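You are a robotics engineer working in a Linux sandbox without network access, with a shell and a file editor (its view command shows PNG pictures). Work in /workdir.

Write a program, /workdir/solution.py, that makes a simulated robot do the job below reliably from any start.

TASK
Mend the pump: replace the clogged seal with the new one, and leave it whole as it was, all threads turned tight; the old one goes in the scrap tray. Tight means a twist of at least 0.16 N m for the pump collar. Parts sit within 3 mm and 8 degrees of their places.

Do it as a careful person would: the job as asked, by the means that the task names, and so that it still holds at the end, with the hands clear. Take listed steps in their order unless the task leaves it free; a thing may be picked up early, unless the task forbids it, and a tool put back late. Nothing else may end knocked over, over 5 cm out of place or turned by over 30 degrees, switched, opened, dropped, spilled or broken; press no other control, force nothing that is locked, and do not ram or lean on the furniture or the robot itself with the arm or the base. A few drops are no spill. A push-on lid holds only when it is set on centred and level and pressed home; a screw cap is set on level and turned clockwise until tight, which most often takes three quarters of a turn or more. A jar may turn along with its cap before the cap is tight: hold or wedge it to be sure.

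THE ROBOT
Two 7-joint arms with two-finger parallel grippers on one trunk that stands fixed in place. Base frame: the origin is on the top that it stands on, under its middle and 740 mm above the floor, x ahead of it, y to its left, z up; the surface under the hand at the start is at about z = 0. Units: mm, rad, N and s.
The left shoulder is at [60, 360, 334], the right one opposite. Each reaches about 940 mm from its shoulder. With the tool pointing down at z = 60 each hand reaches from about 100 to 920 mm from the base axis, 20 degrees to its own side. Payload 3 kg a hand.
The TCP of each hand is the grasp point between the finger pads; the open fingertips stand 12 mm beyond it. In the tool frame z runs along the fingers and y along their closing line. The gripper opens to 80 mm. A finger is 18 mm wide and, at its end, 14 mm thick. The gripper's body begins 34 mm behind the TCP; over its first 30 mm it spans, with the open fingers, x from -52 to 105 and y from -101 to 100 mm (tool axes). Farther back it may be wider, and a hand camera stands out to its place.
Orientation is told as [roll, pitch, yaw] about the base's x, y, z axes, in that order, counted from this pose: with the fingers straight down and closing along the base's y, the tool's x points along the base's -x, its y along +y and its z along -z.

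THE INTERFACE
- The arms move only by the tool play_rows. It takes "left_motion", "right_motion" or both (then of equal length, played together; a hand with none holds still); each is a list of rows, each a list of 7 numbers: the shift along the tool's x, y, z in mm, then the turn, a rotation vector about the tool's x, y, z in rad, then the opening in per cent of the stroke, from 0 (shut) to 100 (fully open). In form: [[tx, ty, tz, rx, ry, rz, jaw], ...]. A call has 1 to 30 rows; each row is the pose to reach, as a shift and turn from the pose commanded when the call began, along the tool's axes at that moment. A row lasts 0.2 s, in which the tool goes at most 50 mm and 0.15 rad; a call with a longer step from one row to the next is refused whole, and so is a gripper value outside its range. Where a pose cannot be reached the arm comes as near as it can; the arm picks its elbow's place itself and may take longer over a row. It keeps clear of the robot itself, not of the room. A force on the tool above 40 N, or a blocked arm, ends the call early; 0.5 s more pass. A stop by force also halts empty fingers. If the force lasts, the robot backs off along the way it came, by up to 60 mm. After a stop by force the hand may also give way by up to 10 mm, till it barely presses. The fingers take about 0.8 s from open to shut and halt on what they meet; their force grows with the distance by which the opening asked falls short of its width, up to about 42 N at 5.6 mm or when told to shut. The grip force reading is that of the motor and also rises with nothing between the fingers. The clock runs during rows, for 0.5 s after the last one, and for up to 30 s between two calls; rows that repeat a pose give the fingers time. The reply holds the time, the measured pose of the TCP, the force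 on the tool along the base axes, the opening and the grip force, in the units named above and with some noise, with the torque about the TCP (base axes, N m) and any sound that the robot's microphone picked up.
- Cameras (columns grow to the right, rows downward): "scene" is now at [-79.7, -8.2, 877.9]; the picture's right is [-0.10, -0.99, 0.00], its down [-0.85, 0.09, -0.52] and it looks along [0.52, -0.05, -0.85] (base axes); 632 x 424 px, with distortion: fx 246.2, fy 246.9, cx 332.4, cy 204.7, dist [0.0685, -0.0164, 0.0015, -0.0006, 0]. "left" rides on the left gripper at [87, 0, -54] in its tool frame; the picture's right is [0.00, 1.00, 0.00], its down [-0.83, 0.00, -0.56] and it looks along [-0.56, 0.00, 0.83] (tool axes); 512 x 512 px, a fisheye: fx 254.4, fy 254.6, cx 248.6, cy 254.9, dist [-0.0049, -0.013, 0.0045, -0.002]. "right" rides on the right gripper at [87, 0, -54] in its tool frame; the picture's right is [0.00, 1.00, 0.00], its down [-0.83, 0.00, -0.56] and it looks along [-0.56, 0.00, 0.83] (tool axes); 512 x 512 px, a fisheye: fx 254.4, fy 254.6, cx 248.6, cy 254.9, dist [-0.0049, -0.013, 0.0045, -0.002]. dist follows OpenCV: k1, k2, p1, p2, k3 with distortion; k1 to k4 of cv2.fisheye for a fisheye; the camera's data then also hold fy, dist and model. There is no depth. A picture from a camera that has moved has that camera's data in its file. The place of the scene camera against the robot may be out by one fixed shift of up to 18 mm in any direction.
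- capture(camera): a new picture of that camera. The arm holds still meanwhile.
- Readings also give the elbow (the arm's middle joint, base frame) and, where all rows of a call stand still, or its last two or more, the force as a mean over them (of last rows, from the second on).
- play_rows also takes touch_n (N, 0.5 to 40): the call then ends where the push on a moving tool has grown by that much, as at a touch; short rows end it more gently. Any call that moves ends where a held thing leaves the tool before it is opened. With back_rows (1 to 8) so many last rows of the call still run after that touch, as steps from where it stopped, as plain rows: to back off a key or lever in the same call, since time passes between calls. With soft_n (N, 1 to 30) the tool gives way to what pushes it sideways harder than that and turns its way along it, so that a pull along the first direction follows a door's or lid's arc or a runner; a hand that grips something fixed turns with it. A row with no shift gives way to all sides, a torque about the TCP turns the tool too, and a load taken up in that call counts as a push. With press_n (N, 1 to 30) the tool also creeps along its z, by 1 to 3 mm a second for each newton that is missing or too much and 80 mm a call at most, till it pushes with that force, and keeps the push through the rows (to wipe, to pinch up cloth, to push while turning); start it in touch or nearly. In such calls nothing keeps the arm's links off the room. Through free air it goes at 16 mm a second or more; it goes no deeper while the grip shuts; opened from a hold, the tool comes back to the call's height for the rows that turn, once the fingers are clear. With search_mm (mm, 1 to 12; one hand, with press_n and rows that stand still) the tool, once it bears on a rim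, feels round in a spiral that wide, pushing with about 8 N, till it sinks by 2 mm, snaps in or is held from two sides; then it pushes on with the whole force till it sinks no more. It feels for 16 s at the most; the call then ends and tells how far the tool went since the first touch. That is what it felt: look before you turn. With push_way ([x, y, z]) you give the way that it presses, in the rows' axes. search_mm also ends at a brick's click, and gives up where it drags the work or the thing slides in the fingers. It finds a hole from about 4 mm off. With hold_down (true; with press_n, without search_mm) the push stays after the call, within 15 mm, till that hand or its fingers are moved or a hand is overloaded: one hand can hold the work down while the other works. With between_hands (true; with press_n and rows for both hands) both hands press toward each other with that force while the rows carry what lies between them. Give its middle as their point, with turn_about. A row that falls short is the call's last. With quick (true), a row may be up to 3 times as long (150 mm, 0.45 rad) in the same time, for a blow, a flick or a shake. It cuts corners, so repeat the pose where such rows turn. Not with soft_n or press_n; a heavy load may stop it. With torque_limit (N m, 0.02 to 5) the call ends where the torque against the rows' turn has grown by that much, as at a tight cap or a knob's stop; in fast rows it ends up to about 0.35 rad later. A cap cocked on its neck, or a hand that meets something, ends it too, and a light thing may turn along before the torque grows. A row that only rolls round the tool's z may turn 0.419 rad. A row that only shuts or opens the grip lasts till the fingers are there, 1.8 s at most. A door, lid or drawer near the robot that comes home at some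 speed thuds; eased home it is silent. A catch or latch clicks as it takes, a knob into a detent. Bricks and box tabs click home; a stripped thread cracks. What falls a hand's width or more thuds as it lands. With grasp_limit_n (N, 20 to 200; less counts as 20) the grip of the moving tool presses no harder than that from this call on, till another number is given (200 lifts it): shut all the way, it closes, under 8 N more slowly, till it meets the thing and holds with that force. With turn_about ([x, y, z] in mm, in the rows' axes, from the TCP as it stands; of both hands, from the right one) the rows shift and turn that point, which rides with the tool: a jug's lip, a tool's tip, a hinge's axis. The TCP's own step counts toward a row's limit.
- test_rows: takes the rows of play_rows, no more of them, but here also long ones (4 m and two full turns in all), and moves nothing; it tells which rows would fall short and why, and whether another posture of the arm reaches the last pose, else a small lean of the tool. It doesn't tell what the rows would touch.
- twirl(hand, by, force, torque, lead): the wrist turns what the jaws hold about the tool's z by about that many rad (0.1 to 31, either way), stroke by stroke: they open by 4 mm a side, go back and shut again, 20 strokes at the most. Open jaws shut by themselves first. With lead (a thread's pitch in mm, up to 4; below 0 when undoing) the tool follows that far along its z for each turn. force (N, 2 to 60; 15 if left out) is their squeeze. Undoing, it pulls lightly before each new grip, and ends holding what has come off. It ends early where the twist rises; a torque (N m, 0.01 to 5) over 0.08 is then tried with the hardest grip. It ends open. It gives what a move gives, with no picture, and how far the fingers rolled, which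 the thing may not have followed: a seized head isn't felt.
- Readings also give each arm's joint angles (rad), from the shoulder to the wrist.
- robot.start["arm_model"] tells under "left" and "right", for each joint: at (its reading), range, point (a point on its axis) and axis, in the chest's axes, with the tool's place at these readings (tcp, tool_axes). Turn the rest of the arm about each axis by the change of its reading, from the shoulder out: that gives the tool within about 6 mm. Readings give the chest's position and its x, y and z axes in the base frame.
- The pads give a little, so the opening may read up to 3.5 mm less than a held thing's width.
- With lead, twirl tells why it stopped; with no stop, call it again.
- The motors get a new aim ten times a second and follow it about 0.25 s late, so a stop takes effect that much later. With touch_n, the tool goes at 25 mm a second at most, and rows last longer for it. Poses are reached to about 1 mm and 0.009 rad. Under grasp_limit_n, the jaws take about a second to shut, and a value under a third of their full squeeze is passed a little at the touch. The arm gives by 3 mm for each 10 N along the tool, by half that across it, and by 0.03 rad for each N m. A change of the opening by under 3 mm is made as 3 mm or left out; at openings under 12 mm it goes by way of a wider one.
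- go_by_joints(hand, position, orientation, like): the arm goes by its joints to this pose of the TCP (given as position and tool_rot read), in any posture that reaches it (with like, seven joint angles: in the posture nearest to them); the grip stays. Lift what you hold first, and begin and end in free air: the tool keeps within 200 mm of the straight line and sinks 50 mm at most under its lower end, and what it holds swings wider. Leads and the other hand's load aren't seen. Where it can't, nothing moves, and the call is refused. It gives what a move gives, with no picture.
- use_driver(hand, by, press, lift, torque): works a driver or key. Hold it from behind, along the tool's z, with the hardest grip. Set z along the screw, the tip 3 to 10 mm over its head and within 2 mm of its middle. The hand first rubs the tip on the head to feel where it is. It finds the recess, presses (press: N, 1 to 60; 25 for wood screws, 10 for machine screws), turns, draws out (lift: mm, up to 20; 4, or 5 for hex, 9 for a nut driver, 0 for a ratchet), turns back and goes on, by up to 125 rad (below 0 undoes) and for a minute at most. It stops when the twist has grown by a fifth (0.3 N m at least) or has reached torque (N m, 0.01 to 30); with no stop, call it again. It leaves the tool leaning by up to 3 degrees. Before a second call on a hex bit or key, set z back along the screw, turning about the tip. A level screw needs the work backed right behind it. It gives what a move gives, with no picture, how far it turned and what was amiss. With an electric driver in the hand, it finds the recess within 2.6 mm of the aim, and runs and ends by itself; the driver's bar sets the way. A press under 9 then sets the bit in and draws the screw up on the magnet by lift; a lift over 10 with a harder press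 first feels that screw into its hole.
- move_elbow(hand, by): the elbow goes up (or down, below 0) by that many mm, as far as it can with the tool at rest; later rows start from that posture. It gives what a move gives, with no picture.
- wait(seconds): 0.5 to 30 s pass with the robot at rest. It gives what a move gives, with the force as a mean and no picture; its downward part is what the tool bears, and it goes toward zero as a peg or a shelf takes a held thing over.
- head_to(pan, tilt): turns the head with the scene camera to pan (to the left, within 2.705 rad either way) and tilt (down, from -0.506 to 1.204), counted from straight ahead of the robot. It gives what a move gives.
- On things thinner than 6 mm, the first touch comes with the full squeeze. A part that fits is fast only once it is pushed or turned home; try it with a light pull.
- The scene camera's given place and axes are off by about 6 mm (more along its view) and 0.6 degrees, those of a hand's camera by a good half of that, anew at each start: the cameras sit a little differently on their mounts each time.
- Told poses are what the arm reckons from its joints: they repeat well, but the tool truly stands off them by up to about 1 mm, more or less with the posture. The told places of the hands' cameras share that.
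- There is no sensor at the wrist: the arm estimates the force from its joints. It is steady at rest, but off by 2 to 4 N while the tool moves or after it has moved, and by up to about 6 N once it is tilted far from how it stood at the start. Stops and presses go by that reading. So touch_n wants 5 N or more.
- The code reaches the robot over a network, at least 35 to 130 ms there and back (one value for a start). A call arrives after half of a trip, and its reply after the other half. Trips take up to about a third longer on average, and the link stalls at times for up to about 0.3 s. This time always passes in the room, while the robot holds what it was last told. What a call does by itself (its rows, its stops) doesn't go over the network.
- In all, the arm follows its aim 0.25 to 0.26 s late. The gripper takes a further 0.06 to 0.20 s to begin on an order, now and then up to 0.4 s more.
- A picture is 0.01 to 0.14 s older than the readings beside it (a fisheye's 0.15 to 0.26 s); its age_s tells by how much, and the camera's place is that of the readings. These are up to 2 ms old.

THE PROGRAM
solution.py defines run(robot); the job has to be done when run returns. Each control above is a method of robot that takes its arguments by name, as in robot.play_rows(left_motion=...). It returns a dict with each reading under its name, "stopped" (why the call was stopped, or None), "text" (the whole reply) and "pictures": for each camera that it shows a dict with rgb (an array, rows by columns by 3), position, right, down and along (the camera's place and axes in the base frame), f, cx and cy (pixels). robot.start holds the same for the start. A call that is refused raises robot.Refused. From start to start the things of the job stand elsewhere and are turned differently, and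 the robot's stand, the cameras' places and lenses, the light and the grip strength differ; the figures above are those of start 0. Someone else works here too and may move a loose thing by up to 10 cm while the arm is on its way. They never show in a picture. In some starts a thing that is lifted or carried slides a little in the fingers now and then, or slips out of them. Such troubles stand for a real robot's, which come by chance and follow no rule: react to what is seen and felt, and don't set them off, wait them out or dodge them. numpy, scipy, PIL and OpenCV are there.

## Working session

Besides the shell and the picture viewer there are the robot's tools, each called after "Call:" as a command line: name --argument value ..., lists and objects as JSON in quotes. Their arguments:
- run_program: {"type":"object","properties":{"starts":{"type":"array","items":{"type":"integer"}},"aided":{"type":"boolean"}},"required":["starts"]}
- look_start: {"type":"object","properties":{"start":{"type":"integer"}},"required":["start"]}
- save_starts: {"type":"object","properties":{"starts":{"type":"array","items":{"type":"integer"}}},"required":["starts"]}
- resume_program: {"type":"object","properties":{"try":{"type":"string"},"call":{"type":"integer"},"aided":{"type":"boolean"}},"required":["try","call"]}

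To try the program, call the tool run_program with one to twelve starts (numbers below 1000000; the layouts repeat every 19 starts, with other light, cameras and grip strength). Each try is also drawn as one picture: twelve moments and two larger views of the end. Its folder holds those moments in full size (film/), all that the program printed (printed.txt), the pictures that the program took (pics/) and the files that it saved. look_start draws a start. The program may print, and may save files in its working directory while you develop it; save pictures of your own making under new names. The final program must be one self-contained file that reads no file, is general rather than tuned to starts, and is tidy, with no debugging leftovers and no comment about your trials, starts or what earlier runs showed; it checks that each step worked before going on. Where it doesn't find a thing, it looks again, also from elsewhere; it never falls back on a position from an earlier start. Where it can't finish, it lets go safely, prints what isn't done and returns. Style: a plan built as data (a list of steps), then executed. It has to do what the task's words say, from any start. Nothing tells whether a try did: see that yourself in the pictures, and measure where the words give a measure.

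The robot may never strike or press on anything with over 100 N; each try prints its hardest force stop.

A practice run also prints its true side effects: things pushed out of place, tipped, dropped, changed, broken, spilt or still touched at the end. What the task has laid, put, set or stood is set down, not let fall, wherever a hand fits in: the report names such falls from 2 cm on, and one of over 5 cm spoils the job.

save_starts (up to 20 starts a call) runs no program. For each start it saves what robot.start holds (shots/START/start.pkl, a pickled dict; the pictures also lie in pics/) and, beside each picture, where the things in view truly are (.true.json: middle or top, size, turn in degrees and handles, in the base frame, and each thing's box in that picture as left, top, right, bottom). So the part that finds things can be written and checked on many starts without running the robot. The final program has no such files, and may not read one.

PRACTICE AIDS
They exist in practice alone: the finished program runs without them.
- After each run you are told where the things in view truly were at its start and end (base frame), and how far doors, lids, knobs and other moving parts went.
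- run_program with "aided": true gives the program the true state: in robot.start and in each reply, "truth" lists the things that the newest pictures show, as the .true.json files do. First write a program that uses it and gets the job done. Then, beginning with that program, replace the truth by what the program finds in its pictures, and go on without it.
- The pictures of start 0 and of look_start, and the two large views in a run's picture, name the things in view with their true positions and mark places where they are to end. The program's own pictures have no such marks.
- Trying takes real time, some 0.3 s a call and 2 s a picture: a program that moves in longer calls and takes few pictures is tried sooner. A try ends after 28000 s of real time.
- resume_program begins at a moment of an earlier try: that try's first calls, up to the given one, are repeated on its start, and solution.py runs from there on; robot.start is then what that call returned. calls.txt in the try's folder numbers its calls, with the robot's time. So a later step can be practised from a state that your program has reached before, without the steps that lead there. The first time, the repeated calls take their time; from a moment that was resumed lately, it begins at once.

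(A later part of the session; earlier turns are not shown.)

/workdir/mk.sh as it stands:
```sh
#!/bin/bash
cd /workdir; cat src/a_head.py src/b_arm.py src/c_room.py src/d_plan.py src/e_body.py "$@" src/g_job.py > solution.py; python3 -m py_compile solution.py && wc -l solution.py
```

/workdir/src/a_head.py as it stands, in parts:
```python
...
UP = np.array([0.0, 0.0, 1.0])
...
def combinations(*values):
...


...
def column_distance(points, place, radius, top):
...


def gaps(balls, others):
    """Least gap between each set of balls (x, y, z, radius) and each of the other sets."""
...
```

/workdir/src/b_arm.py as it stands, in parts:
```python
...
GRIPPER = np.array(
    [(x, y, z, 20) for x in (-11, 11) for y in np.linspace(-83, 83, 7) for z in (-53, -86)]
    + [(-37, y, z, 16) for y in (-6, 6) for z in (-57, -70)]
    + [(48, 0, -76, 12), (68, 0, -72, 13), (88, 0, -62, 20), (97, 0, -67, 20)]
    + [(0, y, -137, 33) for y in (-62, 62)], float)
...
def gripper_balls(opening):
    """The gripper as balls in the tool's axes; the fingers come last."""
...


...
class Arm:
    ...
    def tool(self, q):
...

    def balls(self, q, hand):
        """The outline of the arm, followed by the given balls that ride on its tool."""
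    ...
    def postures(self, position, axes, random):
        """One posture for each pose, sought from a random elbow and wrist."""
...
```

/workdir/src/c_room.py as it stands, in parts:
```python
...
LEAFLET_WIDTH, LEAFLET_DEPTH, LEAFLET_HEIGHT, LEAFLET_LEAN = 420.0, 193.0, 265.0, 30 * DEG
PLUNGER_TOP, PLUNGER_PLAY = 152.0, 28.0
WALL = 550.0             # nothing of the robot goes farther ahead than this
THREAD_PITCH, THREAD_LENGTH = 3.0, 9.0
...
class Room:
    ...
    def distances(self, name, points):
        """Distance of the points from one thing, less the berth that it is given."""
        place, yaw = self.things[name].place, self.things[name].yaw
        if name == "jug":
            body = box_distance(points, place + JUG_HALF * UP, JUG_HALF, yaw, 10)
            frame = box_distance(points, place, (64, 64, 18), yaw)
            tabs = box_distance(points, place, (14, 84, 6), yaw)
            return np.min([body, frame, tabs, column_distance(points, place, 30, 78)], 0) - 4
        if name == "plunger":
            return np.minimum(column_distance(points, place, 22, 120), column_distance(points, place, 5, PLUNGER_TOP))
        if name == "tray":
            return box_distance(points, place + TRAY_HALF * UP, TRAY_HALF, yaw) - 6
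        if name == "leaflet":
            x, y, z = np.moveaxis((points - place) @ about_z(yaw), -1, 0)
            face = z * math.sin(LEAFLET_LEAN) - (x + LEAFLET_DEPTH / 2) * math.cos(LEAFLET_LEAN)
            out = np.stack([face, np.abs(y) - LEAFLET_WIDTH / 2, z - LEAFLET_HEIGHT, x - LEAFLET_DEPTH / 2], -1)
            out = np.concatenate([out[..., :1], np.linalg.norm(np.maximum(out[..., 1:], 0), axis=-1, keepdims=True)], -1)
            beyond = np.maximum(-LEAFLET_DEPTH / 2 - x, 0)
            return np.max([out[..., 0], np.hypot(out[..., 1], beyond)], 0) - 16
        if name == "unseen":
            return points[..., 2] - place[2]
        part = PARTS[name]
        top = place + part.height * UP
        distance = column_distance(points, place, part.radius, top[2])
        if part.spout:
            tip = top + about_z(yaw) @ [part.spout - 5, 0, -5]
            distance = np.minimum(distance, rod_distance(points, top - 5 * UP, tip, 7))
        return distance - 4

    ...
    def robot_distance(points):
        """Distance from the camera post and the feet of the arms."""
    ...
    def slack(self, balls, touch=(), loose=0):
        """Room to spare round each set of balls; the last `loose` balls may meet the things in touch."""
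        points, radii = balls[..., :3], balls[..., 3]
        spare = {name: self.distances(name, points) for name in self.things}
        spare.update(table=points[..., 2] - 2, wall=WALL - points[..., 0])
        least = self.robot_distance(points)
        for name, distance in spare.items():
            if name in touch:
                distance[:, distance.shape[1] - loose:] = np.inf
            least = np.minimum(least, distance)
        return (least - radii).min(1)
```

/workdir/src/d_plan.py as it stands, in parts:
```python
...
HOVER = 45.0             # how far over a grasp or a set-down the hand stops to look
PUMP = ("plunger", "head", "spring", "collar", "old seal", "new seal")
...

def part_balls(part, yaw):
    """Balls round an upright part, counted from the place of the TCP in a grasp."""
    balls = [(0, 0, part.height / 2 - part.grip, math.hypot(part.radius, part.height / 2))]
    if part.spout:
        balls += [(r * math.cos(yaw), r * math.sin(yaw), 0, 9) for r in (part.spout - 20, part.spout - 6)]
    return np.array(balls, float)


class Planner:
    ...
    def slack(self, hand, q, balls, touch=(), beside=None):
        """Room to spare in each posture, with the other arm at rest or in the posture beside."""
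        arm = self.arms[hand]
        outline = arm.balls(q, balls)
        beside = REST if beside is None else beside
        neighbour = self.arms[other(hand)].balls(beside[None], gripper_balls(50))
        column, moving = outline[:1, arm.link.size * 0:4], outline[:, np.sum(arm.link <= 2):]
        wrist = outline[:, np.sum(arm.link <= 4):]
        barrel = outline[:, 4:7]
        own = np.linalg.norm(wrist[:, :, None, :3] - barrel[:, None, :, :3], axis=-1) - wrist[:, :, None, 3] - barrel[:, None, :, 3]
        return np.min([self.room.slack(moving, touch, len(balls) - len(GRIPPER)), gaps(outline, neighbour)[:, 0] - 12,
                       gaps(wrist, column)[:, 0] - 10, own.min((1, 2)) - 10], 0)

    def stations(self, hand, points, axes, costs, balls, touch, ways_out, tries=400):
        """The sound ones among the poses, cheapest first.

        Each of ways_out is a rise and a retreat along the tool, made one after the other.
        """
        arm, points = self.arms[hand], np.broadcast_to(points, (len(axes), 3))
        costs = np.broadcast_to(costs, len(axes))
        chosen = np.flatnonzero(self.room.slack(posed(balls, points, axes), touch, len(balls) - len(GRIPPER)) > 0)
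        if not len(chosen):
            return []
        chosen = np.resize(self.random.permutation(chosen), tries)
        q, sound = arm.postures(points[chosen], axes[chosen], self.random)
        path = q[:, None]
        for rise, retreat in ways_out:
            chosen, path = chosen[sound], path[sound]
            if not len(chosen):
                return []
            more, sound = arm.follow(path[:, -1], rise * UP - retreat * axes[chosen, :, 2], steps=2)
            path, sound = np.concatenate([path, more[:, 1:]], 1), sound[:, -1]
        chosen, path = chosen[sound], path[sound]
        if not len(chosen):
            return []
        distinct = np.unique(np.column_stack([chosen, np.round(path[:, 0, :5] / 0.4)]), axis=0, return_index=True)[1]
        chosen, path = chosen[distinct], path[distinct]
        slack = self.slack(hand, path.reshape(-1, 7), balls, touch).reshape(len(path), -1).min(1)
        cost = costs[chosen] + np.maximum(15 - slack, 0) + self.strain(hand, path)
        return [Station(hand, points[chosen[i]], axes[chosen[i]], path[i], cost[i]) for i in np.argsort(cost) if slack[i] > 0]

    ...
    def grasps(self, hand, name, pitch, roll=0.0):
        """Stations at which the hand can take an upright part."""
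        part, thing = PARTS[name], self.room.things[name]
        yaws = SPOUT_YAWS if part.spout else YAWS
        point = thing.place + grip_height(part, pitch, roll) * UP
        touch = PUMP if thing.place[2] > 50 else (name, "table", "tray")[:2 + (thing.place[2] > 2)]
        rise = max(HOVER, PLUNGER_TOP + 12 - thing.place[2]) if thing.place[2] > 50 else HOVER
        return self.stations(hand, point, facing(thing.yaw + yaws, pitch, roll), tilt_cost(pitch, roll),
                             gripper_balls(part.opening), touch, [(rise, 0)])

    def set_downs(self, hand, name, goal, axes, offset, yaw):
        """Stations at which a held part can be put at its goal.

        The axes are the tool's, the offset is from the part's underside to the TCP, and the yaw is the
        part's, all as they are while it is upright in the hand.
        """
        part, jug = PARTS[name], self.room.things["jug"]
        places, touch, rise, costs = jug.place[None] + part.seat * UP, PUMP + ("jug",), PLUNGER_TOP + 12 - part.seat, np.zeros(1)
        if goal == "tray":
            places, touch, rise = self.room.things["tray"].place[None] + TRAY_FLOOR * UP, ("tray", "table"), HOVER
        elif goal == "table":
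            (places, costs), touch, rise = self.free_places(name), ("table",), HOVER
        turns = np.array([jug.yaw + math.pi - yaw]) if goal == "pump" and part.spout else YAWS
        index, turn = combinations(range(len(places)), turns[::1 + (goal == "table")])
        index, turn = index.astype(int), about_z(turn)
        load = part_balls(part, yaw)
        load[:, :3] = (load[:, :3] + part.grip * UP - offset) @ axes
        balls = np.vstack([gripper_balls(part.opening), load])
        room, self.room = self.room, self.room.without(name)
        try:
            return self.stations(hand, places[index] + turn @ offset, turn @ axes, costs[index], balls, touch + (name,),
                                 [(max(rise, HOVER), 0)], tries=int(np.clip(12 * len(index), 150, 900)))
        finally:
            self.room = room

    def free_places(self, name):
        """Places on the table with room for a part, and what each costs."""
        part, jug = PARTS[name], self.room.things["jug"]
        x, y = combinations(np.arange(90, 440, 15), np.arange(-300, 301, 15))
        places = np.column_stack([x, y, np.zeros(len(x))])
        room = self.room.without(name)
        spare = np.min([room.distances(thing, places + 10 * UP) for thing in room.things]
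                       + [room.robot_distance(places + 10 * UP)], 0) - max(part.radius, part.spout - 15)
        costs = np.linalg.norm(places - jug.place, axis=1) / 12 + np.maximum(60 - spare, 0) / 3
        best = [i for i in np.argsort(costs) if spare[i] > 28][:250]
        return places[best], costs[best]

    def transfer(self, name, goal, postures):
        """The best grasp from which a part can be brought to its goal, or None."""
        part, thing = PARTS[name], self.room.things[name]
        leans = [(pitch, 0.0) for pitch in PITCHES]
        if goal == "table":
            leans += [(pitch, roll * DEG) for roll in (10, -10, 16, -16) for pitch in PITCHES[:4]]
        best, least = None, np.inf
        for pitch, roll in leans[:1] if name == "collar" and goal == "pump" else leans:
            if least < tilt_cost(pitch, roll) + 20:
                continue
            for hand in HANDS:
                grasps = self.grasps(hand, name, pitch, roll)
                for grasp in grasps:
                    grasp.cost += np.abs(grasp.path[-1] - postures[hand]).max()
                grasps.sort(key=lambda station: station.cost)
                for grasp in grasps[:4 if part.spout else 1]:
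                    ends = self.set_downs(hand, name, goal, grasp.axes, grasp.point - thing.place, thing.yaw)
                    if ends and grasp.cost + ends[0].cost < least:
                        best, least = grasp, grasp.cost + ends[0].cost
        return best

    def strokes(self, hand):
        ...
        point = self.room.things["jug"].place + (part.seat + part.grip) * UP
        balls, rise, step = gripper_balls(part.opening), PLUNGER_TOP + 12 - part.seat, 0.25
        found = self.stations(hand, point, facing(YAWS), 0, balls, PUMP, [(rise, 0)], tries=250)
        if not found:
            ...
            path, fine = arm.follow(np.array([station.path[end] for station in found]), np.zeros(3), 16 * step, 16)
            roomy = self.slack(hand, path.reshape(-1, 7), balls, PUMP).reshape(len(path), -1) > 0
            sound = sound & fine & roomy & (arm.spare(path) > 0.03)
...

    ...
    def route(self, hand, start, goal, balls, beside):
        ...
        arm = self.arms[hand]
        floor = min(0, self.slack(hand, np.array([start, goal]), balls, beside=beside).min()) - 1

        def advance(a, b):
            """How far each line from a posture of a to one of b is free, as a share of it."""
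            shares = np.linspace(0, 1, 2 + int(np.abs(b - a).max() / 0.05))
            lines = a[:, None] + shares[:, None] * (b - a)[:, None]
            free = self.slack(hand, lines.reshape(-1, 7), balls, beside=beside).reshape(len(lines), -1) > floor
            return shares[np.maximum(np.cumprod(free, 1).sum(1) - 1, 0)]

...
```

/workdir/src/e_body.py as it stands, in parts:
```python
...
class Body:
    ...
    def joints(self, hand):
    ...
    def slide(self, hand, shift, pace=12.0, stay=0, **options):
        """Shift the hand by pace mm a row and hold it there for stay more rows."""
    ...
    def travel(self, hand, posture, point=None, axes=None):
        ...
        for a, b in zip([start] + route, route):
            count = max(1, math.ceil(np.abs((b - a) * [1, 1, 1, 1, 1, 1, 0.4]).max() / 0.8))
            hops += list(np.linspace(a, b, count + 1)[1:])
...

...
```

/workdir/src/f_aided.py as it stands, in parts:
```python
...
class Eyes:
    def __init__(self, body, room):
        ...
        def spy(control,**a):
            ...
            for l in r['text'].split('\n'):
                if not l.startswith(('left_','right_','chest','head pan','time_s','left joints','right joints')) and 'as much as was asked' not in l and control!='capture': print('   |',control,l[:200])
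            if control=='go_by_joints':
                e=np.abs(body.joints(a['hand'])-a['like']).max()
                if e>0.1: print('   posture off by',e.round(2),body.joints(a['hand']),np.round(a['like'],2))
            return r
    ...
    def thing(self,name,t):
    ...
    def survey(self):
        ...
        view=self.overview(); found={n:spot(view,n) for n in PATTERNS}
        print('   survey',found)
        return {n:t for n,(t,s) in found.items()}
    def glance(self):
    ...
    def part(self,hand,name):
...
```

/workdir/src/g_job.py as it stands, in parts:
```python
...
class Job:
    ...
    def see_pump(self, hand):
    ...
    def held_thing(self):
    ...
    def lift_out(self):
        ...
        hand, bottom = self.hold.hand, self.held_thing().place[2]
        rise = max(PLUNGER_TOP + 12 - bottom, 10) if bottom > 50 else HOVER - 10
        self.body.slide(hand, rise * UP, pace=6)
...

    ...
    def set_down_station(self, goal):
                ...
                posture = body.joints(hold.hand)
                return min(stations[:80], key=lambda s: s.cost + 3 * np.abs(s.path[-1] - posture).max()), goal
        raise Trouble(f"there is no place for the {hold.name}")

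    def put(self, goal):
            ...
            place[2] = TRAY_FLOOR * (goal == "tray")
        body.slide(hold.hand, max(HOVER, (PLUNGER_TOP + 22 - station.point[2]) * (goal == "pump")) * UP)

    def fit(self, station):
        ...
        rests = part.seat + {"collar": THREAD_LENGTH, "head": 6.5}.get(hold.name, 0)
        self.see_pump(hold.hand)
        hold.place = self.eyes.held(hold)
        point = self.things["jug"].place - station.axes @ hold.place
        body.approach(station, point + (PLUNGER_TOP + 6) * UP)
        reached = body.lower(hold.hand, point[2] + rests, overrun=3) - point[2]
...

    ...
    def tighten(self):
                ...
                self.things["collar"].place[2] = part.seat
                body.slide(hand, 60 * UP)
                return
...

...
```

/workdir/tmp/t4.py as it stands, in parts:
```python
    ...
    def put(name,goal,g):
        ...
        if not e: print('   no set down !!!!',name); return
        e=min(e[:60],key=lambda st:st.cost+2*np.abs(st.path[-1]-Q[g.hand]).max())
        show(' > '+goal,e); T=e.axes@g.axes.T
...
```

```bash
cd /workdir; export OMP_NUM_THREADS=1; python3 - <<'E'
def sub(f,pairs):
    s=open(f).read()
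    for a,b in pairs:
        assert s.count(a)==1,(f,a,s.count(a)); s=s.replace(a,b)
    open(f,'w').write(s)
sub('src/c_room.py',[
("return np.minimum(column_distance(points, place, 22, 120), column_distance(points, place, 5, PLUNGER_TOP))","return column_distance(points, place, 22, PLUNGER_TOP)"),
('''        """Room to spare round each set of balls; the last `loose` balls may meet the things in touch."""
        points, radii = balls[..., :3], balls[..., 3]
        spare = {name: self.distances(name, points) for name in self.things}
        spare.update(table=points[..., 2] - 2, wall=WALL - points[..., 0])
        least = self.robot_distance(points)
        for name, distance in spare.items():
            if name in touch:
                distance[:, distance.shape[1] - loose:] = np.inf
            least = np.minimum(least, distance)
        return (least - radii).min(1)
''','''        """Room to spare between each set of balls and each thing; the last `loose` balls may meet those in touch."""
        points, radii = balls[..., :3], balls[..., 3]
        spare = {name: self.distances(name, points) for name in self.things}
        spare.update(table=points[..., 2] - 2, wall=WALL - points[..., 0], robot=self.robot_distance(points))
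        for name in set(touch) & set(spare):
            spare[name][:, balls.shape[1] - loose:] = np.inf
        return np.column_stack([(distance - radii).min(1) for distance in spare.values()])
'''),
("PLUNGER_TOP, PLUNGER_PLAY = 152.0, 28.0","PLUNGER_TOP, PLUNGER_PLAY = 152.0, 28.0\nCLEAR = PLUNGER_TOP + 22  # from this height on, fingers and parts may travel over the pump"),
])
sub('src/d_plan.py',[
('''"""Room to spare in each posture, with the other arm at rest or in the posture beside."""''','''"""Room to spare toward each thing in each posture, with the other arm at rest or in the posture beside."""'''),
("outline[:1, arm.link.size * 0:4]","outline[:1, :4]"),
("""        return np.min([self.room.slack(moving, touch, len(balls) - len(GRIPPER)), gaps(outline, neighbour)[:, 0] - 12,
                       gaps(wrist, column)[:, 0] - 10, own.min((1, 2)) - 10], 0)""",
"""        return np.column_stack([self.room.slack(moving, touch, len(balls) - len(GRIPPER)), gaps(outline, neighbour) - 12,
                                gaps(wrist, column) - 10, own.min((1, 2)) - 10])"""),
("touch, len(balls) - len(GRIPPER)) > 0)","touch, len(balls) - len(GRIPPER)).min(1) > 0)"),
("rise = max(HOVER, PLUNGER_TOP + 12 - thing.place[2]) if thing.place[2] > 50 else HOVER","rise = max(HOVER, CLEAR - thing.place[2]) if thing.place[2] > 50 else HOVER"),
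("PUMP + (\"jug\",), PLUNGER_TOP + 12 - part.seat,","PUMP + (\"jug\",), CLEAR - part.seat,"),
("gripper_balls(part.opening), PLUNGER_TOP + 12 - part.seat, 0.25","gripper_balls(part.opening), CLEAR - part.seat, 0.25"),
("roomy = self.slack(hand, path.reshape(-1, 7), balls, PUMP).reshape(len(path), -1) > 0","roomy = self.slack(hand, path.reshape(-1, 7), balls, PUMP).min(1).reshape(len(path), -1) > 0"),
("floor = min(0, self.slack(hand, np.array([start, goal]), balls, beside=beside).min()) - 1","floor = np.minimum(self.slack(hand, np.array([start, goal]), balls, beside=beside).min(0), 12) - 1"),
("free = self.slack(hand, lines.reshape(-1, 7), balls, beside=beside).reshape(len(lines), -1) > floor","free = (self.slack(hand, lines.reshape(-1, 7), balls, beside=beside) > floor).all(1).reshape(len(lines), -1)"),
("int(np.abs(b - a).max() / 0.05)","int(np.abs(b - a).max() / 0.04)"),
("grasp.cost += np.abs(grasp.path[-1] - postures[hand]).max()","grasp.cost += 0.3 * motion(grasp.path[-1], postures[hand])"),
("""                    if ends and grasp.cost + ends[0].cost < least:
                        best, least = grasp, grasp.cost + ends[0].cost""",
"""                    cost = grasp.cost + min((end.cost + motion(end.path[-1], grasp.path[-1]) for end in ends), default=np.inf)
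                    if cost < least:
                        best, least = grasp, cost"""),
("x, y = combinations(np.arange(90, 440, 15), np.arange(-300, 301, 15))","x, y = combinations(np.arange(90, 460, 15), np.arange(-390, 391, 15))"),
("""        costs = np.linalg.norm(places - jug.place, axis=1) / 12 + np.maximum(60 - spare, 0) / 3""",
"""        costs = (np.linalg.norm(places - jug.place, axis=1) / 15 + np.maximum(60 - spare, 0) / 3
                 + np.maximum(140 - room.distances("leaflet", places), 0) / 12)"""),
("def part_balls(part, yaw):",'''def motion(a, b):
    """The cost of going from one posture to another; rolling the forearm swings the hand about most."""
    change = a - b
    return np.abs(change) @ [1, 5, 1, 5, 10, 5, 1.5] + 3 * abs(change[0] + change[2])


def part_balls(part, yaw):'''),
])
sub('src/e_body.py',[
("            count = max(1, math.ceil(np.abs((b - a) * [1, 1, 1, 1, 1, 1, 0.4]).max() / 0.8))",
"""            length = np.linalg.norm(np.diff(arm.tool(np.linspace(a, b, 9))[0], axis=0), axis=1).sum()
            count = 1 + int(max(np.abs((b - a) * [1, 1, 1, 1, 1, 1, 0.4]).max() / 0.8, length / 220))"""),
])
sub('src/g_job.py',[
("rise = max(PLUNGER_TOP + 12 - bottom, 10) if bottom > 50 else HOVER - 10","rise = max(CLEAR - bottom, 10) if bottom > 50 else HOVER - 5"),
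("min(stations[:80], key=lambda s: s.cost + 3 * np.abs(s.path[-1] - posture).max())","min(stations, key=lambda station: station.cost + motion(station.path[-1], posture))"),
("max(HOVER, (PLUNGER_TOP + 22 - station.point[2]) * (goal == \"pump\"))","max(HOVER, (CLEAR + 12 - station.point[2]) * (goal == \"pump\"))"),
("                body.slide(hand, 60 * UP)","                body.slide(hand, 70 * UP)"),
("point + (PLUNGER_TOP + 6) * UP)","point + (PLUNGER_TOP + 12) * UP)"),
("""        self.see_pump(hold.hand)
        hold.place""","""        body.slide(hold.hand, (PLUNGER_TOP + 12 - self.held_thing().place[2]) * UP)
        self.see_pump(hold.hand)
        hold.place"""),
])
sub('src/f_aided.py',[
("if e>0.1: print","e=np.abs((body.joints(a['hand'])-a['like'])@np.array([[1,0,1,0,0,0,0],[0,1,0,0,0,0,0],[0,0,0,1,0,0,0],[0,0,0,0,1,0,0],[0,0,0,0,0,0,1]]).T).max()\n                if e>0.15: print"),
("and 'as much as was asked' not in l","and 'as much as was asked' not in l and 'stops so far' not in l"),
("        print('   survey',found)\n",""),
])
E
sed -i 's/e=min(e\[:60\],key=lambda st:st.cost+2\*np.abs(st.path\[-1\]-Q\[g.hand\]).max())/e=min(e,key=lambda st:st.cost+motion(st.path[-1],Q[g.hand]))/' tmp/t4.py
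python3 tmp/t4.py 0 1 2 3 4 5 6 7 8 > tmp/o1.txt 2>&1 & python3 tmp/t4.py 9 10 11 12 13 14 15 16 17 18 > tmp/o2.txt 2>&1; wait; grep -h -B3 -A1 '!!!\|no pull\|via\|Error' tmp/o1.txt tmp/o2.txt | cut -c1-170; cat tmp/o1.txt tmp/o2.txt | awk '/layout/{printf "\n%s %s:",$1,$2} /route/{printf " %s",$(NF-1)}'; ./mk.sh src/f1_view.py src/f_aided.py
```

```text
   > table       right [195. -60.  41.] [-110.    0.    0.] c32 [ 1.02  0.2   0.06  2.9  -0.25  0.05  0.11] sw 0.0 route 2 18s
  old seal       right [ 70. 150. 121.] [-75.   0.   0.] c19 [ 0.96  0.3   0.56  2.36 -0.31  0.55 -0.06] sw 0.0 route 2 19s
   > tray        right [ 100. -170.   24.] [100.   0.   0.] c7 [ 1.58  0.29  0.05  2.83  2.52 -0.02  0.5 ] sw 0.0 route 3 19s
   via table
  new seal       right [119.  24.  20.] [-20.  15.   0.] c35 [ 1.42  0.36  0.07  2.61  1.14  0.25 -2.44] sw 0.0 route 3 21s
--
   > table       right [315. 360.  41.] [75.  0.  0.] c44 [ 1.36  1.09 -0.2   1.12  0.22  0.95 -3.31] sw 0.0 route 3 23s
  old seal       right [120. 100. 121.] [90.  0.  0.] c18 [ 1.37  0.15  0.06  2.52 -0.02  0.47 -3.26] sw 0.0 route 3 24s
   > tray        right [  85. -124.   24.] [-30.   0.   0.] c6 [ 1.38  0.31 -0.23  2.8  -2.08 -0.08  0.63] sw 0.0 route 3 25s
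   via table
  new seal       left  [179. -22.  20.] [160. -15.   0.] c32 [0.82 0.4  0.37 2.57 0.13 0.38 0.69] sw 0.0 route 2 28s
--
   > table       right [210. 255.  41.] [-165.    0.    0.] c36 [ 1.28  0.7   0.05  1.87 -0.06  0.58  1.11] sw 0.0 route 1 20s
  old seal       right [120. 100. 121.] [-155.    0.    0.] c15 [ 1.49  0.15 -0.05  2.52  0.02  0.47  0.99] sw 0.0 route 1 20s
   > tray        right [197. -54.  24.] [145.   0.   0.] c5 [ 1.15  0.28 -0.    2.87 -0.02 -0.    1.77] sw 0.0 route 2 21s
   via table
  new seal       right [ 5. 99. 20.] [-50. -51.   0.] c60 [ 1.17  0.97  0.73  1.79 -0.82  1.65  0.1 ] sw 0.0 route 4 30s
--
   > table       right [240. 285.  41.] [-165.    0.    0.] c27 [ 1.26  0.78  0.05  1.7  -0.05  0.66  1.07] sw 0.0 route 1 15s
  old seal       right [170. 150. 121.] [-160.    0.    0.] c16 [ 1.35  0.28  0.    2.33 -0.    0.54  1.01] sw 0.0 route 1 16s
   > tray        right [ 145. -147.   24.] [75.  0.  0.] c6 [ 1.32  0.3   0.18  2.81  2.15 -0.06  1.17] sw 0.0 route 3 16s
   via table
  new seal       left  [108. -29.  21.] [-45.  15. -10.] c86 [ 0.62  0.47  0.65  2.62 -0.04  0.3  -2.67] sw 0.0 route 2 21s
   > table       left  [120. -30.  21.] [-35.  15. -10.] c29 [ 0.72  0.43  0.58  2.63  0.25  0.26 -2.76] sw 0.0 route 1 22s
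   NO TRANSFER !!!! new seal
  collar         right [240. 285.  41.] [-65.   0.   0.] c17 [ 1.28  0.78  0.02  1.7  -0.02  0.66 -0.69] sw 0.0 route 3 23s
--
   > table       right [240. 285.  41.] [-135.    0.    0.] c26 [ 1.1   0.8   0.22  1.7  -0.25  0.68  0.67] sw 0.0 route 1 11s
  old seal       right [170. 150. 121.] [-140.    0.    0.] c17 [ 1.33  0.28  0.02  2.33 -0.01  0.54  0.67] sw 0.0 route 1 12s
   > tray        right [ 200. -170.   24.] [120.   0.   0.] c6 [ 1.04  0.31  0.21  2.81  2.07 -0.07  0.21] sw 0.0 route 3 12s
   via table
  new seal       left  [128.   0.  20.] [-35.  15.   0.] c31 [ 0.93  0.36  0.37  2.66  0.11  0.36 -2.57] sw 0.0 route 2 16s

layout 0: 1 2 2 2 2 1 1 2 2 2 1 2 1 1 2 2 2
layout 1: 1 1 1 1 1 2 3 2 1 2 3 1 3 1 2 2 1
layout 2: 1 3 1 1 2 2 1 1 2 2 1 2 1 2 3 1 1
layout 3: 3 5 3 3 4 4 3 2 2 3 2 2 4 3 3 3 3
layout 4: 3 2 2 3 3 6 2 2 3 3 4 1 4 2 2 3 3 3 3
layout 5: 1 1 1 1 2 2 1 1 3 2 2 2 1 2 3 1 1
layout 6: 2 4 3 3 4 3 5 4 3 3 3 4 3 3 3 5 7
layout 7: 2 4 3 3 3 4 3 3 3 2 1 3 2 3 3 3 3 4 4
layout 8: 1 1 1 1 2 1 2 1 1 1 2 2 1 2 2 1 1
layout 9: 1 3 2 2 2 2 1 1 2 4 3 2 1 2 1 2 2 2 2
layout 10: 1 2 2 2 1 1 1 1 2 1 1 2 1 1 2 2 2
layout 11: 1 1 1 2 1 1 1 2 2 1 2 2 1 2 2 2 1
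layout 12: 1 1 2 3 2 2 2 2 2 1 1 2 1 1 2 3 2
layout 13: 1 1 1 1 2 2 2 2 3 2 2 2 3 2 3 2 3
layout 14: 1 3 1 1 2 2 1 1 2 2 2 2 1 2 2 2 1
layout 15: 1 3 1 1 2 2 1 2 1 2 2 1 1 2 2 2 1
layout 16: 1 3 1 2 2 2 1 1 3 2 1 3 1 2 2 2 2
layout 17: 1 2 1 2 2 2 2 2 2 1 2 2 2 2 2 2 2
layout 18: 1 1 2 2 2 3 1 1 3 2 1 1 2 1 1 2 3 2 21290 solution.py
```

```bash
cd /workdir; cat tmp/o1.txt tmp/o2.txt | awk '/layout/{p=($2==7||$2==16||$2==18||$2==4||$2==9)} p' | cut -c1-135
```

```text
layout 4 [ 70. 150.   0.]
  pull           right [ 70. 150. 162.] [-15.  15.   0.] c5 [ 1.53  0.15 -0.02  2.38  0.47  0.61 -1.75] sw 0.0 route 3 7s
  hold           left  [ 29. 188.  84.] [-20. -58.  45.] c16 [ 1.81  0.29  0.52  2.82 -0.78  1.33 -0.81] sw 0.0 route 2 8s
   > table       right [ 270. -135.   18.] [25. 15.  0.] c25 [ 1.02  0.27 -0.15  2.79  0.44  0.36 -3.14] sw 0.0 route 2 9s
  spring         right [ 70. 150. 136.] [85.  0.  0.] c9 [ 0.53  0.41  0.99  2.34 -0.58  0.65 -2.67] sw 0.0 route 3 15s
   > table       right [ 360. -135.   16.] [45.  0.  0.] c30 [ 0.41  0.36  0.11  2.72 -0.53  0.07 -2.88] sw 0.0 route 3 17s
  strokes        right [ 70. 150. 121.] [-130.    0.    0.] c47 [ 0.74  0.36  0.78  2.35 -0.47  0.58  1.01] sw 2.0 route 6 18s
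   > table       right [195. -60.  41.] [-110.    0.    0.] c32 [ 1.02  0.2   0.06  2.9  -0.25  0.05  0.11] sw 0.0 route 2 18s
  old seal       right [ 70. 150. 121.] [-75.   0.   0.] c19 [ 0.96  0.3   0.56  2.36 -0.31  0.55 -0.06] sw 0.0 route 2 19s
   > tray        right [ 100. -170.   24.] [100.   0.   0.] c7 [ 1.58  0.29  0.05  2.83  2.52 -0.02  0.5 ] sw 0.0 route 3 19s
   via table
  new seal       right [119.  24.  20.] [-20.  15.   0.] c35 [ 1.42  0.36  0.07  2.61  1.14  0.25 -2.44] sw 0.0 route 3 21s
   > table       right [ 405. -210.   20.] [-80.  15.   0.] c37 [ 0.55  0.35 -0.05  2.63  1.28  0.28 -2.51] sw 0.0 route 4 22s
  new seal       right [ 405. -210.   20.] [-35.   0.   0.] c5 [ 0.44  0.34 -0.02  2.74  0.08  0.06 -2.18] sw 0.0 route 1 23s
   > pump        right [ 70. 150. 121.] [50.  0.  0.] c16 [ 0.97  0.3   0.55  2.36 -0.3   0.55 -2.25] sw 0.0 route 4 24s
  collar         right [195. -60.  41.] [-80.   0.   0.] c9 [ 1.15  0.19 -0.    2.9   0.    0.04 -0.6 ] sw 0.0 route 2 24s
   > pump        right [ 70. 150. 121.] [-45.   0.   0.] c16 [ 0.91  0.31  0.62  2.36 -0.35  0.55 -0.56] sw 0.0 route 2 24s
  spring         right [ 360. -135.   16.] [-110.    0.    0.] c5 [ 0.65  0.35 -0.    2.74  0.02  0.05 -0.59] sw 0.0 route 3 25s
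   > pump        right [ 70. 150. 136.] [-55.   0.   0.] c5 [ 0.58  0.38  0.94  2.34 -0.53  0.64 -0.26] sw 0.0 route 3 25s
  head           right [ 270. -135.   19.] [-145.  -30.   -0.] c23 [ 0.52  0.35  0.23  2.62 -0.01  0.7   0.16] sw 0.0 route 3 27s
   > pump        right [ 70. 150. 162.] [175. -30.   0.] c3 [0.56 0.3  0.87 2.33 0.46 0.7  1.13] sw 0.0 route 3 27s
layout 7 [120. 100.   0.]
  pull           right [120. 100. 162.] [-5.  0.  0.] c0 [ 1.5   0.05 -0.05  2.52  0.    0.58 -1.62] sw 0.0 route 2 8s
  hold           left  [ 79. 138.  84.] [ 20. -58. -25.] c23 [ 1.89  0.16  0.16  2.87 -0.96  1.15  0.41] sw 0.0 route 4 11s
   > table       right [ 420. -300.   18.] [-135.    0.    0.] c36 [ 0.18  0.33 -0.    2.78  0.04  0.04 -0.65] sw 0.0 route 3 12s
  spring         right [120. 100. 136.] [-65.   0.   0.] c4 [ 1.12  0.12  0.31  2.52 -0.08  0.51 -0.51] sw 0.0 route 3 21s
   > table       right [ 390. -390.   16.] [-175.    0.    0.] c43 [ 0.05  0.32  0.02  2.83  0.67 -0.01 -0.68] sw 0.0 route 3 22s
  strokes        right [120. 100. 121.] [-135.    0.    0.] c28 [ 1.43  0.15  0.01  2.52 -0.    0.47  0.66] sw 4.0 route 4 22s
   > table       right [315. 360.  41.] [75.  0.  0.] c44 [ 1.36  1.09 -0.2   1.12  0.22  0.95 -3.31] sw 0.0 route 3 23s
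  old seal       right [120. 100. 121.] [90.  0.  0.] c18 [ 1.37  0.15  0.06  2.52 -0.02  0.47 -3.26] sw 0.0 route 3 24s
   > tray        right [  85. -124.   24.] [-30.   0.   0.] c6 [ 1.38  0.31 -0.23  2.8  -2.08 -0.08  0.63] sw 0.0 route 3 25s
   via table
  new seal       left  [179. -22.  20.] [160. -15.   0.] c32 [0.82 0.4  0.37 2.57 0.13 0.38 0.69] sw 0.0 route 2 28s
   > table       left  [150. -30.  20.] [130. -15.   0.] c42 [ 1.68  0.41 -0.31  2.5   0.5   0.53  0.04] sw 0.0 route 1 28s
  new seal       right [150. -30.  20.] [-50.   0.   0.] c17 [ 0.85  0.34  0.23  2.76 -0.98  0.09 -0.23] sw 0.0 route 3 29s
   > pump        right [120. 100. 121.] [-65.   0.   0.] c13 [ 1.33  0.15  0.1   2.52 -0.03  0.47 -0.54] sw 0.0 route 2 30s
  collar         right [315. 360.  41.] [65.  0.  0.] c21 [ 1.16  1.09  0.11  1.12 -0.12  0.94 -2.99] sw 0.0 route 3 31s
   > pump        right [120. 100. 121.] [80.  0.  0.] c13 [ 1.38  0.15  0.05  2.52 -0.02  0.47 -3.08] sw 0.0 route 3 31s
  spring         right [ 390. -390.   16.] [10.  0.  0.] c9 [-0.09  0.31  0.    2.87  0.01 -0.04 -3.41] sw 0.0 route 3 32s
   > pump        right [120. 100. 136.] [95.  0.  0.] c1 [ 1.05  0.12  0.38  2.52 -0.09  0.51 -3.29] sw 0.0 route 3 32s
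  head           right [ 420. -300.   18.] [-95.   0.   0.] c6 [ 0.16  0.33  0.    2.78 -0.01  0.04 -1.31] sw 0.0 route 4 33s
   > pump        right [120. 100. 162.] [35.  0.  0.] c0 [ 1.28  0.05  0.16  2.52 -0.01  0.58 -2.3 ] sw 0.0 route 4 34s
layout 9 [120. 100.   0.]
  pull           right [120. 100. 162.] [-145.    0.    0.] c0 [ 1.42  0.05  0.02  2.52 -0.    0.58  0.83] sw 0.0 route 1 9s
  hold           left  [160. 120.  85.] [40. 45. 25.] c13 [ 0.97  0.09 -0.19  2.84  0.96  1.   -2.34] sw 0.0 route 3 9s
   > table       right [ 375. -210.   18.] [155.   0.   0.] c31 [ 0.5   0.32 -0.01  2.82  0.2   0.01  0.73] sw 0.0 route 2 10s
  spring         right [120. 100. 136.] [-145.    0.    0.] c4 [ 1.11  0.12  0.32  2.52 -0.08  0.51  0.89] sw 0.0 route 2 18s
   > table       right [ 405. -300.   16.] [165.   0.   0.] c35 [ 0.2   0.33 -0.    2.81  0.1   0.    0.36] sw 0.0 route 2 19s
  strokes        right [120. 100. 121.] [-145.    0.    0.] c28 [ 1.44  0.15  0.    2.52 -0.    0.47  0.83] sw 4.0 route 2 19s
   > table       right [210. 255.  41.] [-165.    0.    0.] c36 [ 1.28  0.7   0.05  1.87 -0.06  0.58  1.11] sw 0.0 route 1 20s
  old seal       right [120. 100. 121.] [-155.    0.    0.] c15 [ 1.49  0.15 -0.05  2.52  0.02  0.47  0.99] sw 0.0 route 1 20s
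   > tray        right [197. -54.  24.] [145.   0.   0.] c5 [ 1.15  0.28 -0.    2.87 -0.02 -0.    1.77] sw 0.0 route 2 21s
   via table
  new seal       right [ 5. 99. 20.] [-50. -51.   0.] c60 [ 1.17  0.97  0.73  1.79 -0.82  1.65  0.1 ] sw 0.0 route 4 30s
   > table       right [ 225. -225.   20.] [-70. -51.   0.] c33 [ 1.03  0.35  0.03  2.79 -0.87  0.9   0.01] sw 0.0 route 3 36s
  new seal       right [ 225. -225.   20.] [60.  0.  0.] c14 [ 0.46  0.32 -0.07  2.81 -2.35 -0.03 -1.43] sw 0.0 route 2 38s
   > pump        right [120. 100. 121.] [-20.   0.   0.] c13 [ 1.44  0.15 -0.    2.52  0.    0.47 -1.35] sw 0.0 route 1 38s
  collar         right [210. 255.  41.] [-35.   0.   0.] c10 [ 1.31  0.69  0.02  1.87 -0.02  0.58 -1.18] sw 0.0 route 2 39s
   > pump        right [120. 100. 121.] [-20.   0.   0.] c13 [ 1.43  0.15  0.01  2.52 -0.    0.47 -1.35] sw 0.0 route 1 39s
  spring         right [ 405. -300.   16.] [-95.   0.   0.] c6 [ 0.18  0.33 -0.    2.81  0.01  0.   -1.32] sw 0.0 route 2 40s
   > pump        right [120. 100. 136.] [-25.   0.   0.] c1 [ 1.03  0.12  0.4   2.52 -0.1   0.51 -1.19] sw 0.0 route 2 40s
  head           right [ 375. -210.   18.] [-85.   0.   0.] c5 [ 0.45  0.32 -0.    2.82  0.02  0.01 -1.23] sw 0.0 route 2 41s
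   > pump        right [120. 100. 162.] [-25.   0.   0.] c0 [ 1.38  0.05  0.06  2.52 -0.01  0.58 -1.26] sw 0.0 route 2 41s
layout 16 [170. 150.   0.]
  pull           right [170. 150. 162.] [155.   0.   0.] c1 [ 1.56  0.19 -0.2   2.32  0.06  0.64  1.75] sw 0.0 route 1 9s
  hold           left  [210. 112.  85.] [-20.  45. -25.] c11 [-0.61  0.6   1.16  2.68 -0.01  0.92 -2.98] sw 0.0 route 3 10s
   > table       right [225. -15.  18.] [145.   0.   0.] c19 [ 1.14  0.35 -0.01  2.72  0.04  0.07  1.71] sw 0.0 route 1 11s
  spring         right [170. 150. 136.] [175.   0.   0.] c3 [ 1.43  0.24 -0.07  2.32  0.03  0.57  1.42] sw 0.0 route 2 13s
   > table       right [285.  30.  16.] [175.   0.   0.] c27 [ 0.87  0.45  0.12  2.51 -0.27  0.2   1.33] sw 0.0 route 2 14s
  strokes        right [170. 150. 121.] [-135.    0.    0.] c29 [ 1.38  0.28 -0.02  2.33  0.01  0.54  0.56] sw 4.0 route 2 15s
   > table       right [240. 285.  41.] [-165.    0.    0.] c27 [ 1.26  0.78  0.05  1.7  -0.05  0.66  1.07] sw 0.0 route 1 15s
  old seal       right [170. 150. 121.] [-160.    0.    0.] c16 [ 1.35  0.28  0.    2.33 -0.    0.54  1.01] sw 0.0 route 1 16s
   > tray        right [ 145. -147.   24.] [75.  0.  0.] c6 [ 1.32  0.3   0.18  2.81  2.15 -0.06  1.17] sw 0.0 route 3 16s
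   via table
  new seal       left  [108. -29.  21.] [-45.  15. -10.] c86 [ 0.62  0.47  0.65  2.62 -0.04  0.3  -2.67] sw 0.0 route 2 21s
   > table       left  [120. -30.  21.] [-35.  15. -10.] c29 [ 0.72  0.43  0.58  2.63  0.25  0.26 -2.76] sw 0.0 route 1 22s
   NO TRANSFER !!!! new seal
  collar         right [240. 285.  41.] [-65.   0.   0.] c17 [ 1.28  0.78  0.02  1.7  -0.02  0.66 -0.69] sw 0.0 route 3 23s
   > pump        right [170. 150. 121.] [-60.   0.   0.] c14 [ 1.32  0.28  0.03  2.33 -0.02  0.54 -0.72] sw 0.0 route 1 23s
  spring         right [285.  30.  16.] [180.   0.   0.] c6 [ 1.05  0.44 -0.    2.51  0.    0.19  1.05] sw 0.0 route 2 24s
   > pump        right [170. 150. 136.] [-165.    0.    0.] c1 [ 1.39  0.24 -0.03  2.32  0.01  0.57  1.09] sw 0.0 route 2 24s
  head           right [225. -15.  18.] [150.   0.   0.] c4 [ 1.15  0.35 -0.01  2.72  0.06  0.07  1.6 ] sw 0.0 route 2 25s
   > pump        right [170. 150. 162.] [160.   0.   0.] c0 [ 1.55  0.19 -0.19  2.32  0.06  0.64  1.66] sw 0.0 route 2 25s
layout 18 [170. 150.   0.]
  pull           right [170. 150. 162.] [-145.    0.    0.] c0 [ 1.38  0.19 -0.02  2.32  0.01  0.63  0.74] sw 0.0 route 1 7s
  hold           left  [210. 189.  85.] [40. 45. 25.] c7 [ 0.67  0.1  -0.19  2.83  0.69  1.05 -2.4 ] sw 0.0 route 1 7s
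   > table       right [255.   0.  18.] [145.   0.   0.] c22 [ 1.09  0.38 -0.01  2.64  0.02  0.12  1.67] sw 0.0 route 2 8s
  spring         right [170. 150. 136.] [160.   0.   0.] c2 [ 1.4   0.24 -0.04  2.33  0.02  0.57  1.69] sw 0.0 route 2 10s
   > table       right [195. -15.  16.] [-140.    0.    0.] c22 [ 1.19  0.35  0.    2.76 -0.01  0.04  0.51] sw 0.0 route 2 10s
  strokes        right [170. 150. 121.] [-165.    0.    0.] c29 [ 1.37  0.28 -0.01  2.33  0.    0.54  1.09] sw 4.0 route 3 11s
   > table       right [240. 285.  41.] [-135.    0.    0.] c26 [ 1.1   0.8   0.22  1.7  -0.25  0.68  0.67] sw 0.0 route 1 11s
  old seal       right [170. 150. 121.] [-140.    0.    0.] c17 [ 1.33  0.28  0.02  2.33 -0.01  0.54  0.67] sw 0.0 route 1 12s
   > tray        right [ 200. -170.   24.] [120.   0.   0.] c6 [ 1.04  0.31  0.21  2.81  2.07 -0.07  0.21] sw 0.0 route 3 12s
   via table
  new seal       left  [128.   0.  20.] [-35.  15.   0.] c31 [ 0.93  0.36  0.37  2.66  0.11  0.36 -2.57] sw 0.0 route 2 16s
   > table       left  [135. -60.  20.] [-15.  15.   0.] c25 [ 1.07  0.42  0.27  2.5   0.33  0.38 -2.39] sw 0.0 route 1 16s
  new seal       right [135. -60.  20.] [-65.   0.   0.] c18 [ 0.79  0.33  0.25  2.8  -1.27  0.08  0.28] sw 0.0 route 1 17s
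   > pump        right [170. 150. 121.] [-75.   0.   0.] c16 [ 0.65  0.36  0.68  2.31 -0.42  0.58 -0.18] sw 0.0 route 2 17s
  collar         right [240. 285.  41.] [-75.   0.   0.] c11 [ 1.29  0.78  0.    1.7  -0.    0.66 -0.53] sw 0.0 route 1 18s
   > pump        right [170. 150. 121.] [-85.   0.   0.] c14 [ 1.33  0.28  0.02  2.33 -0.01  0.54 -0.29] sw 0.0 route 1 18s
  spring         right [195. -15.  16.] [-130.    0.    0.] c4 [ 1.2   0.35 -0.    2.76  0.01  0.04  0.32] sw 0.0 route 2 18s
   > pump        right [170. 150. 136.] [-115.    0.    0.] c1 [ 1.38  0.24 -0.02  2.33  0.01  0.57  0.22] sw 0.0 route 3 19s
  head           right [255.   0.  18.] [-65.   0.   0.] c4 [ 1.07  0.38  0.    2.64 -0.    0.12 -0.93] sw 0.0 route 2 19s
   > pump        right [170. 150. 162.] [5. 0. 0.] c0 [ 1.43  0.19 -0.07  2.32  0.02  0.63 -1.89] sw 0.0 route 2 19s
```

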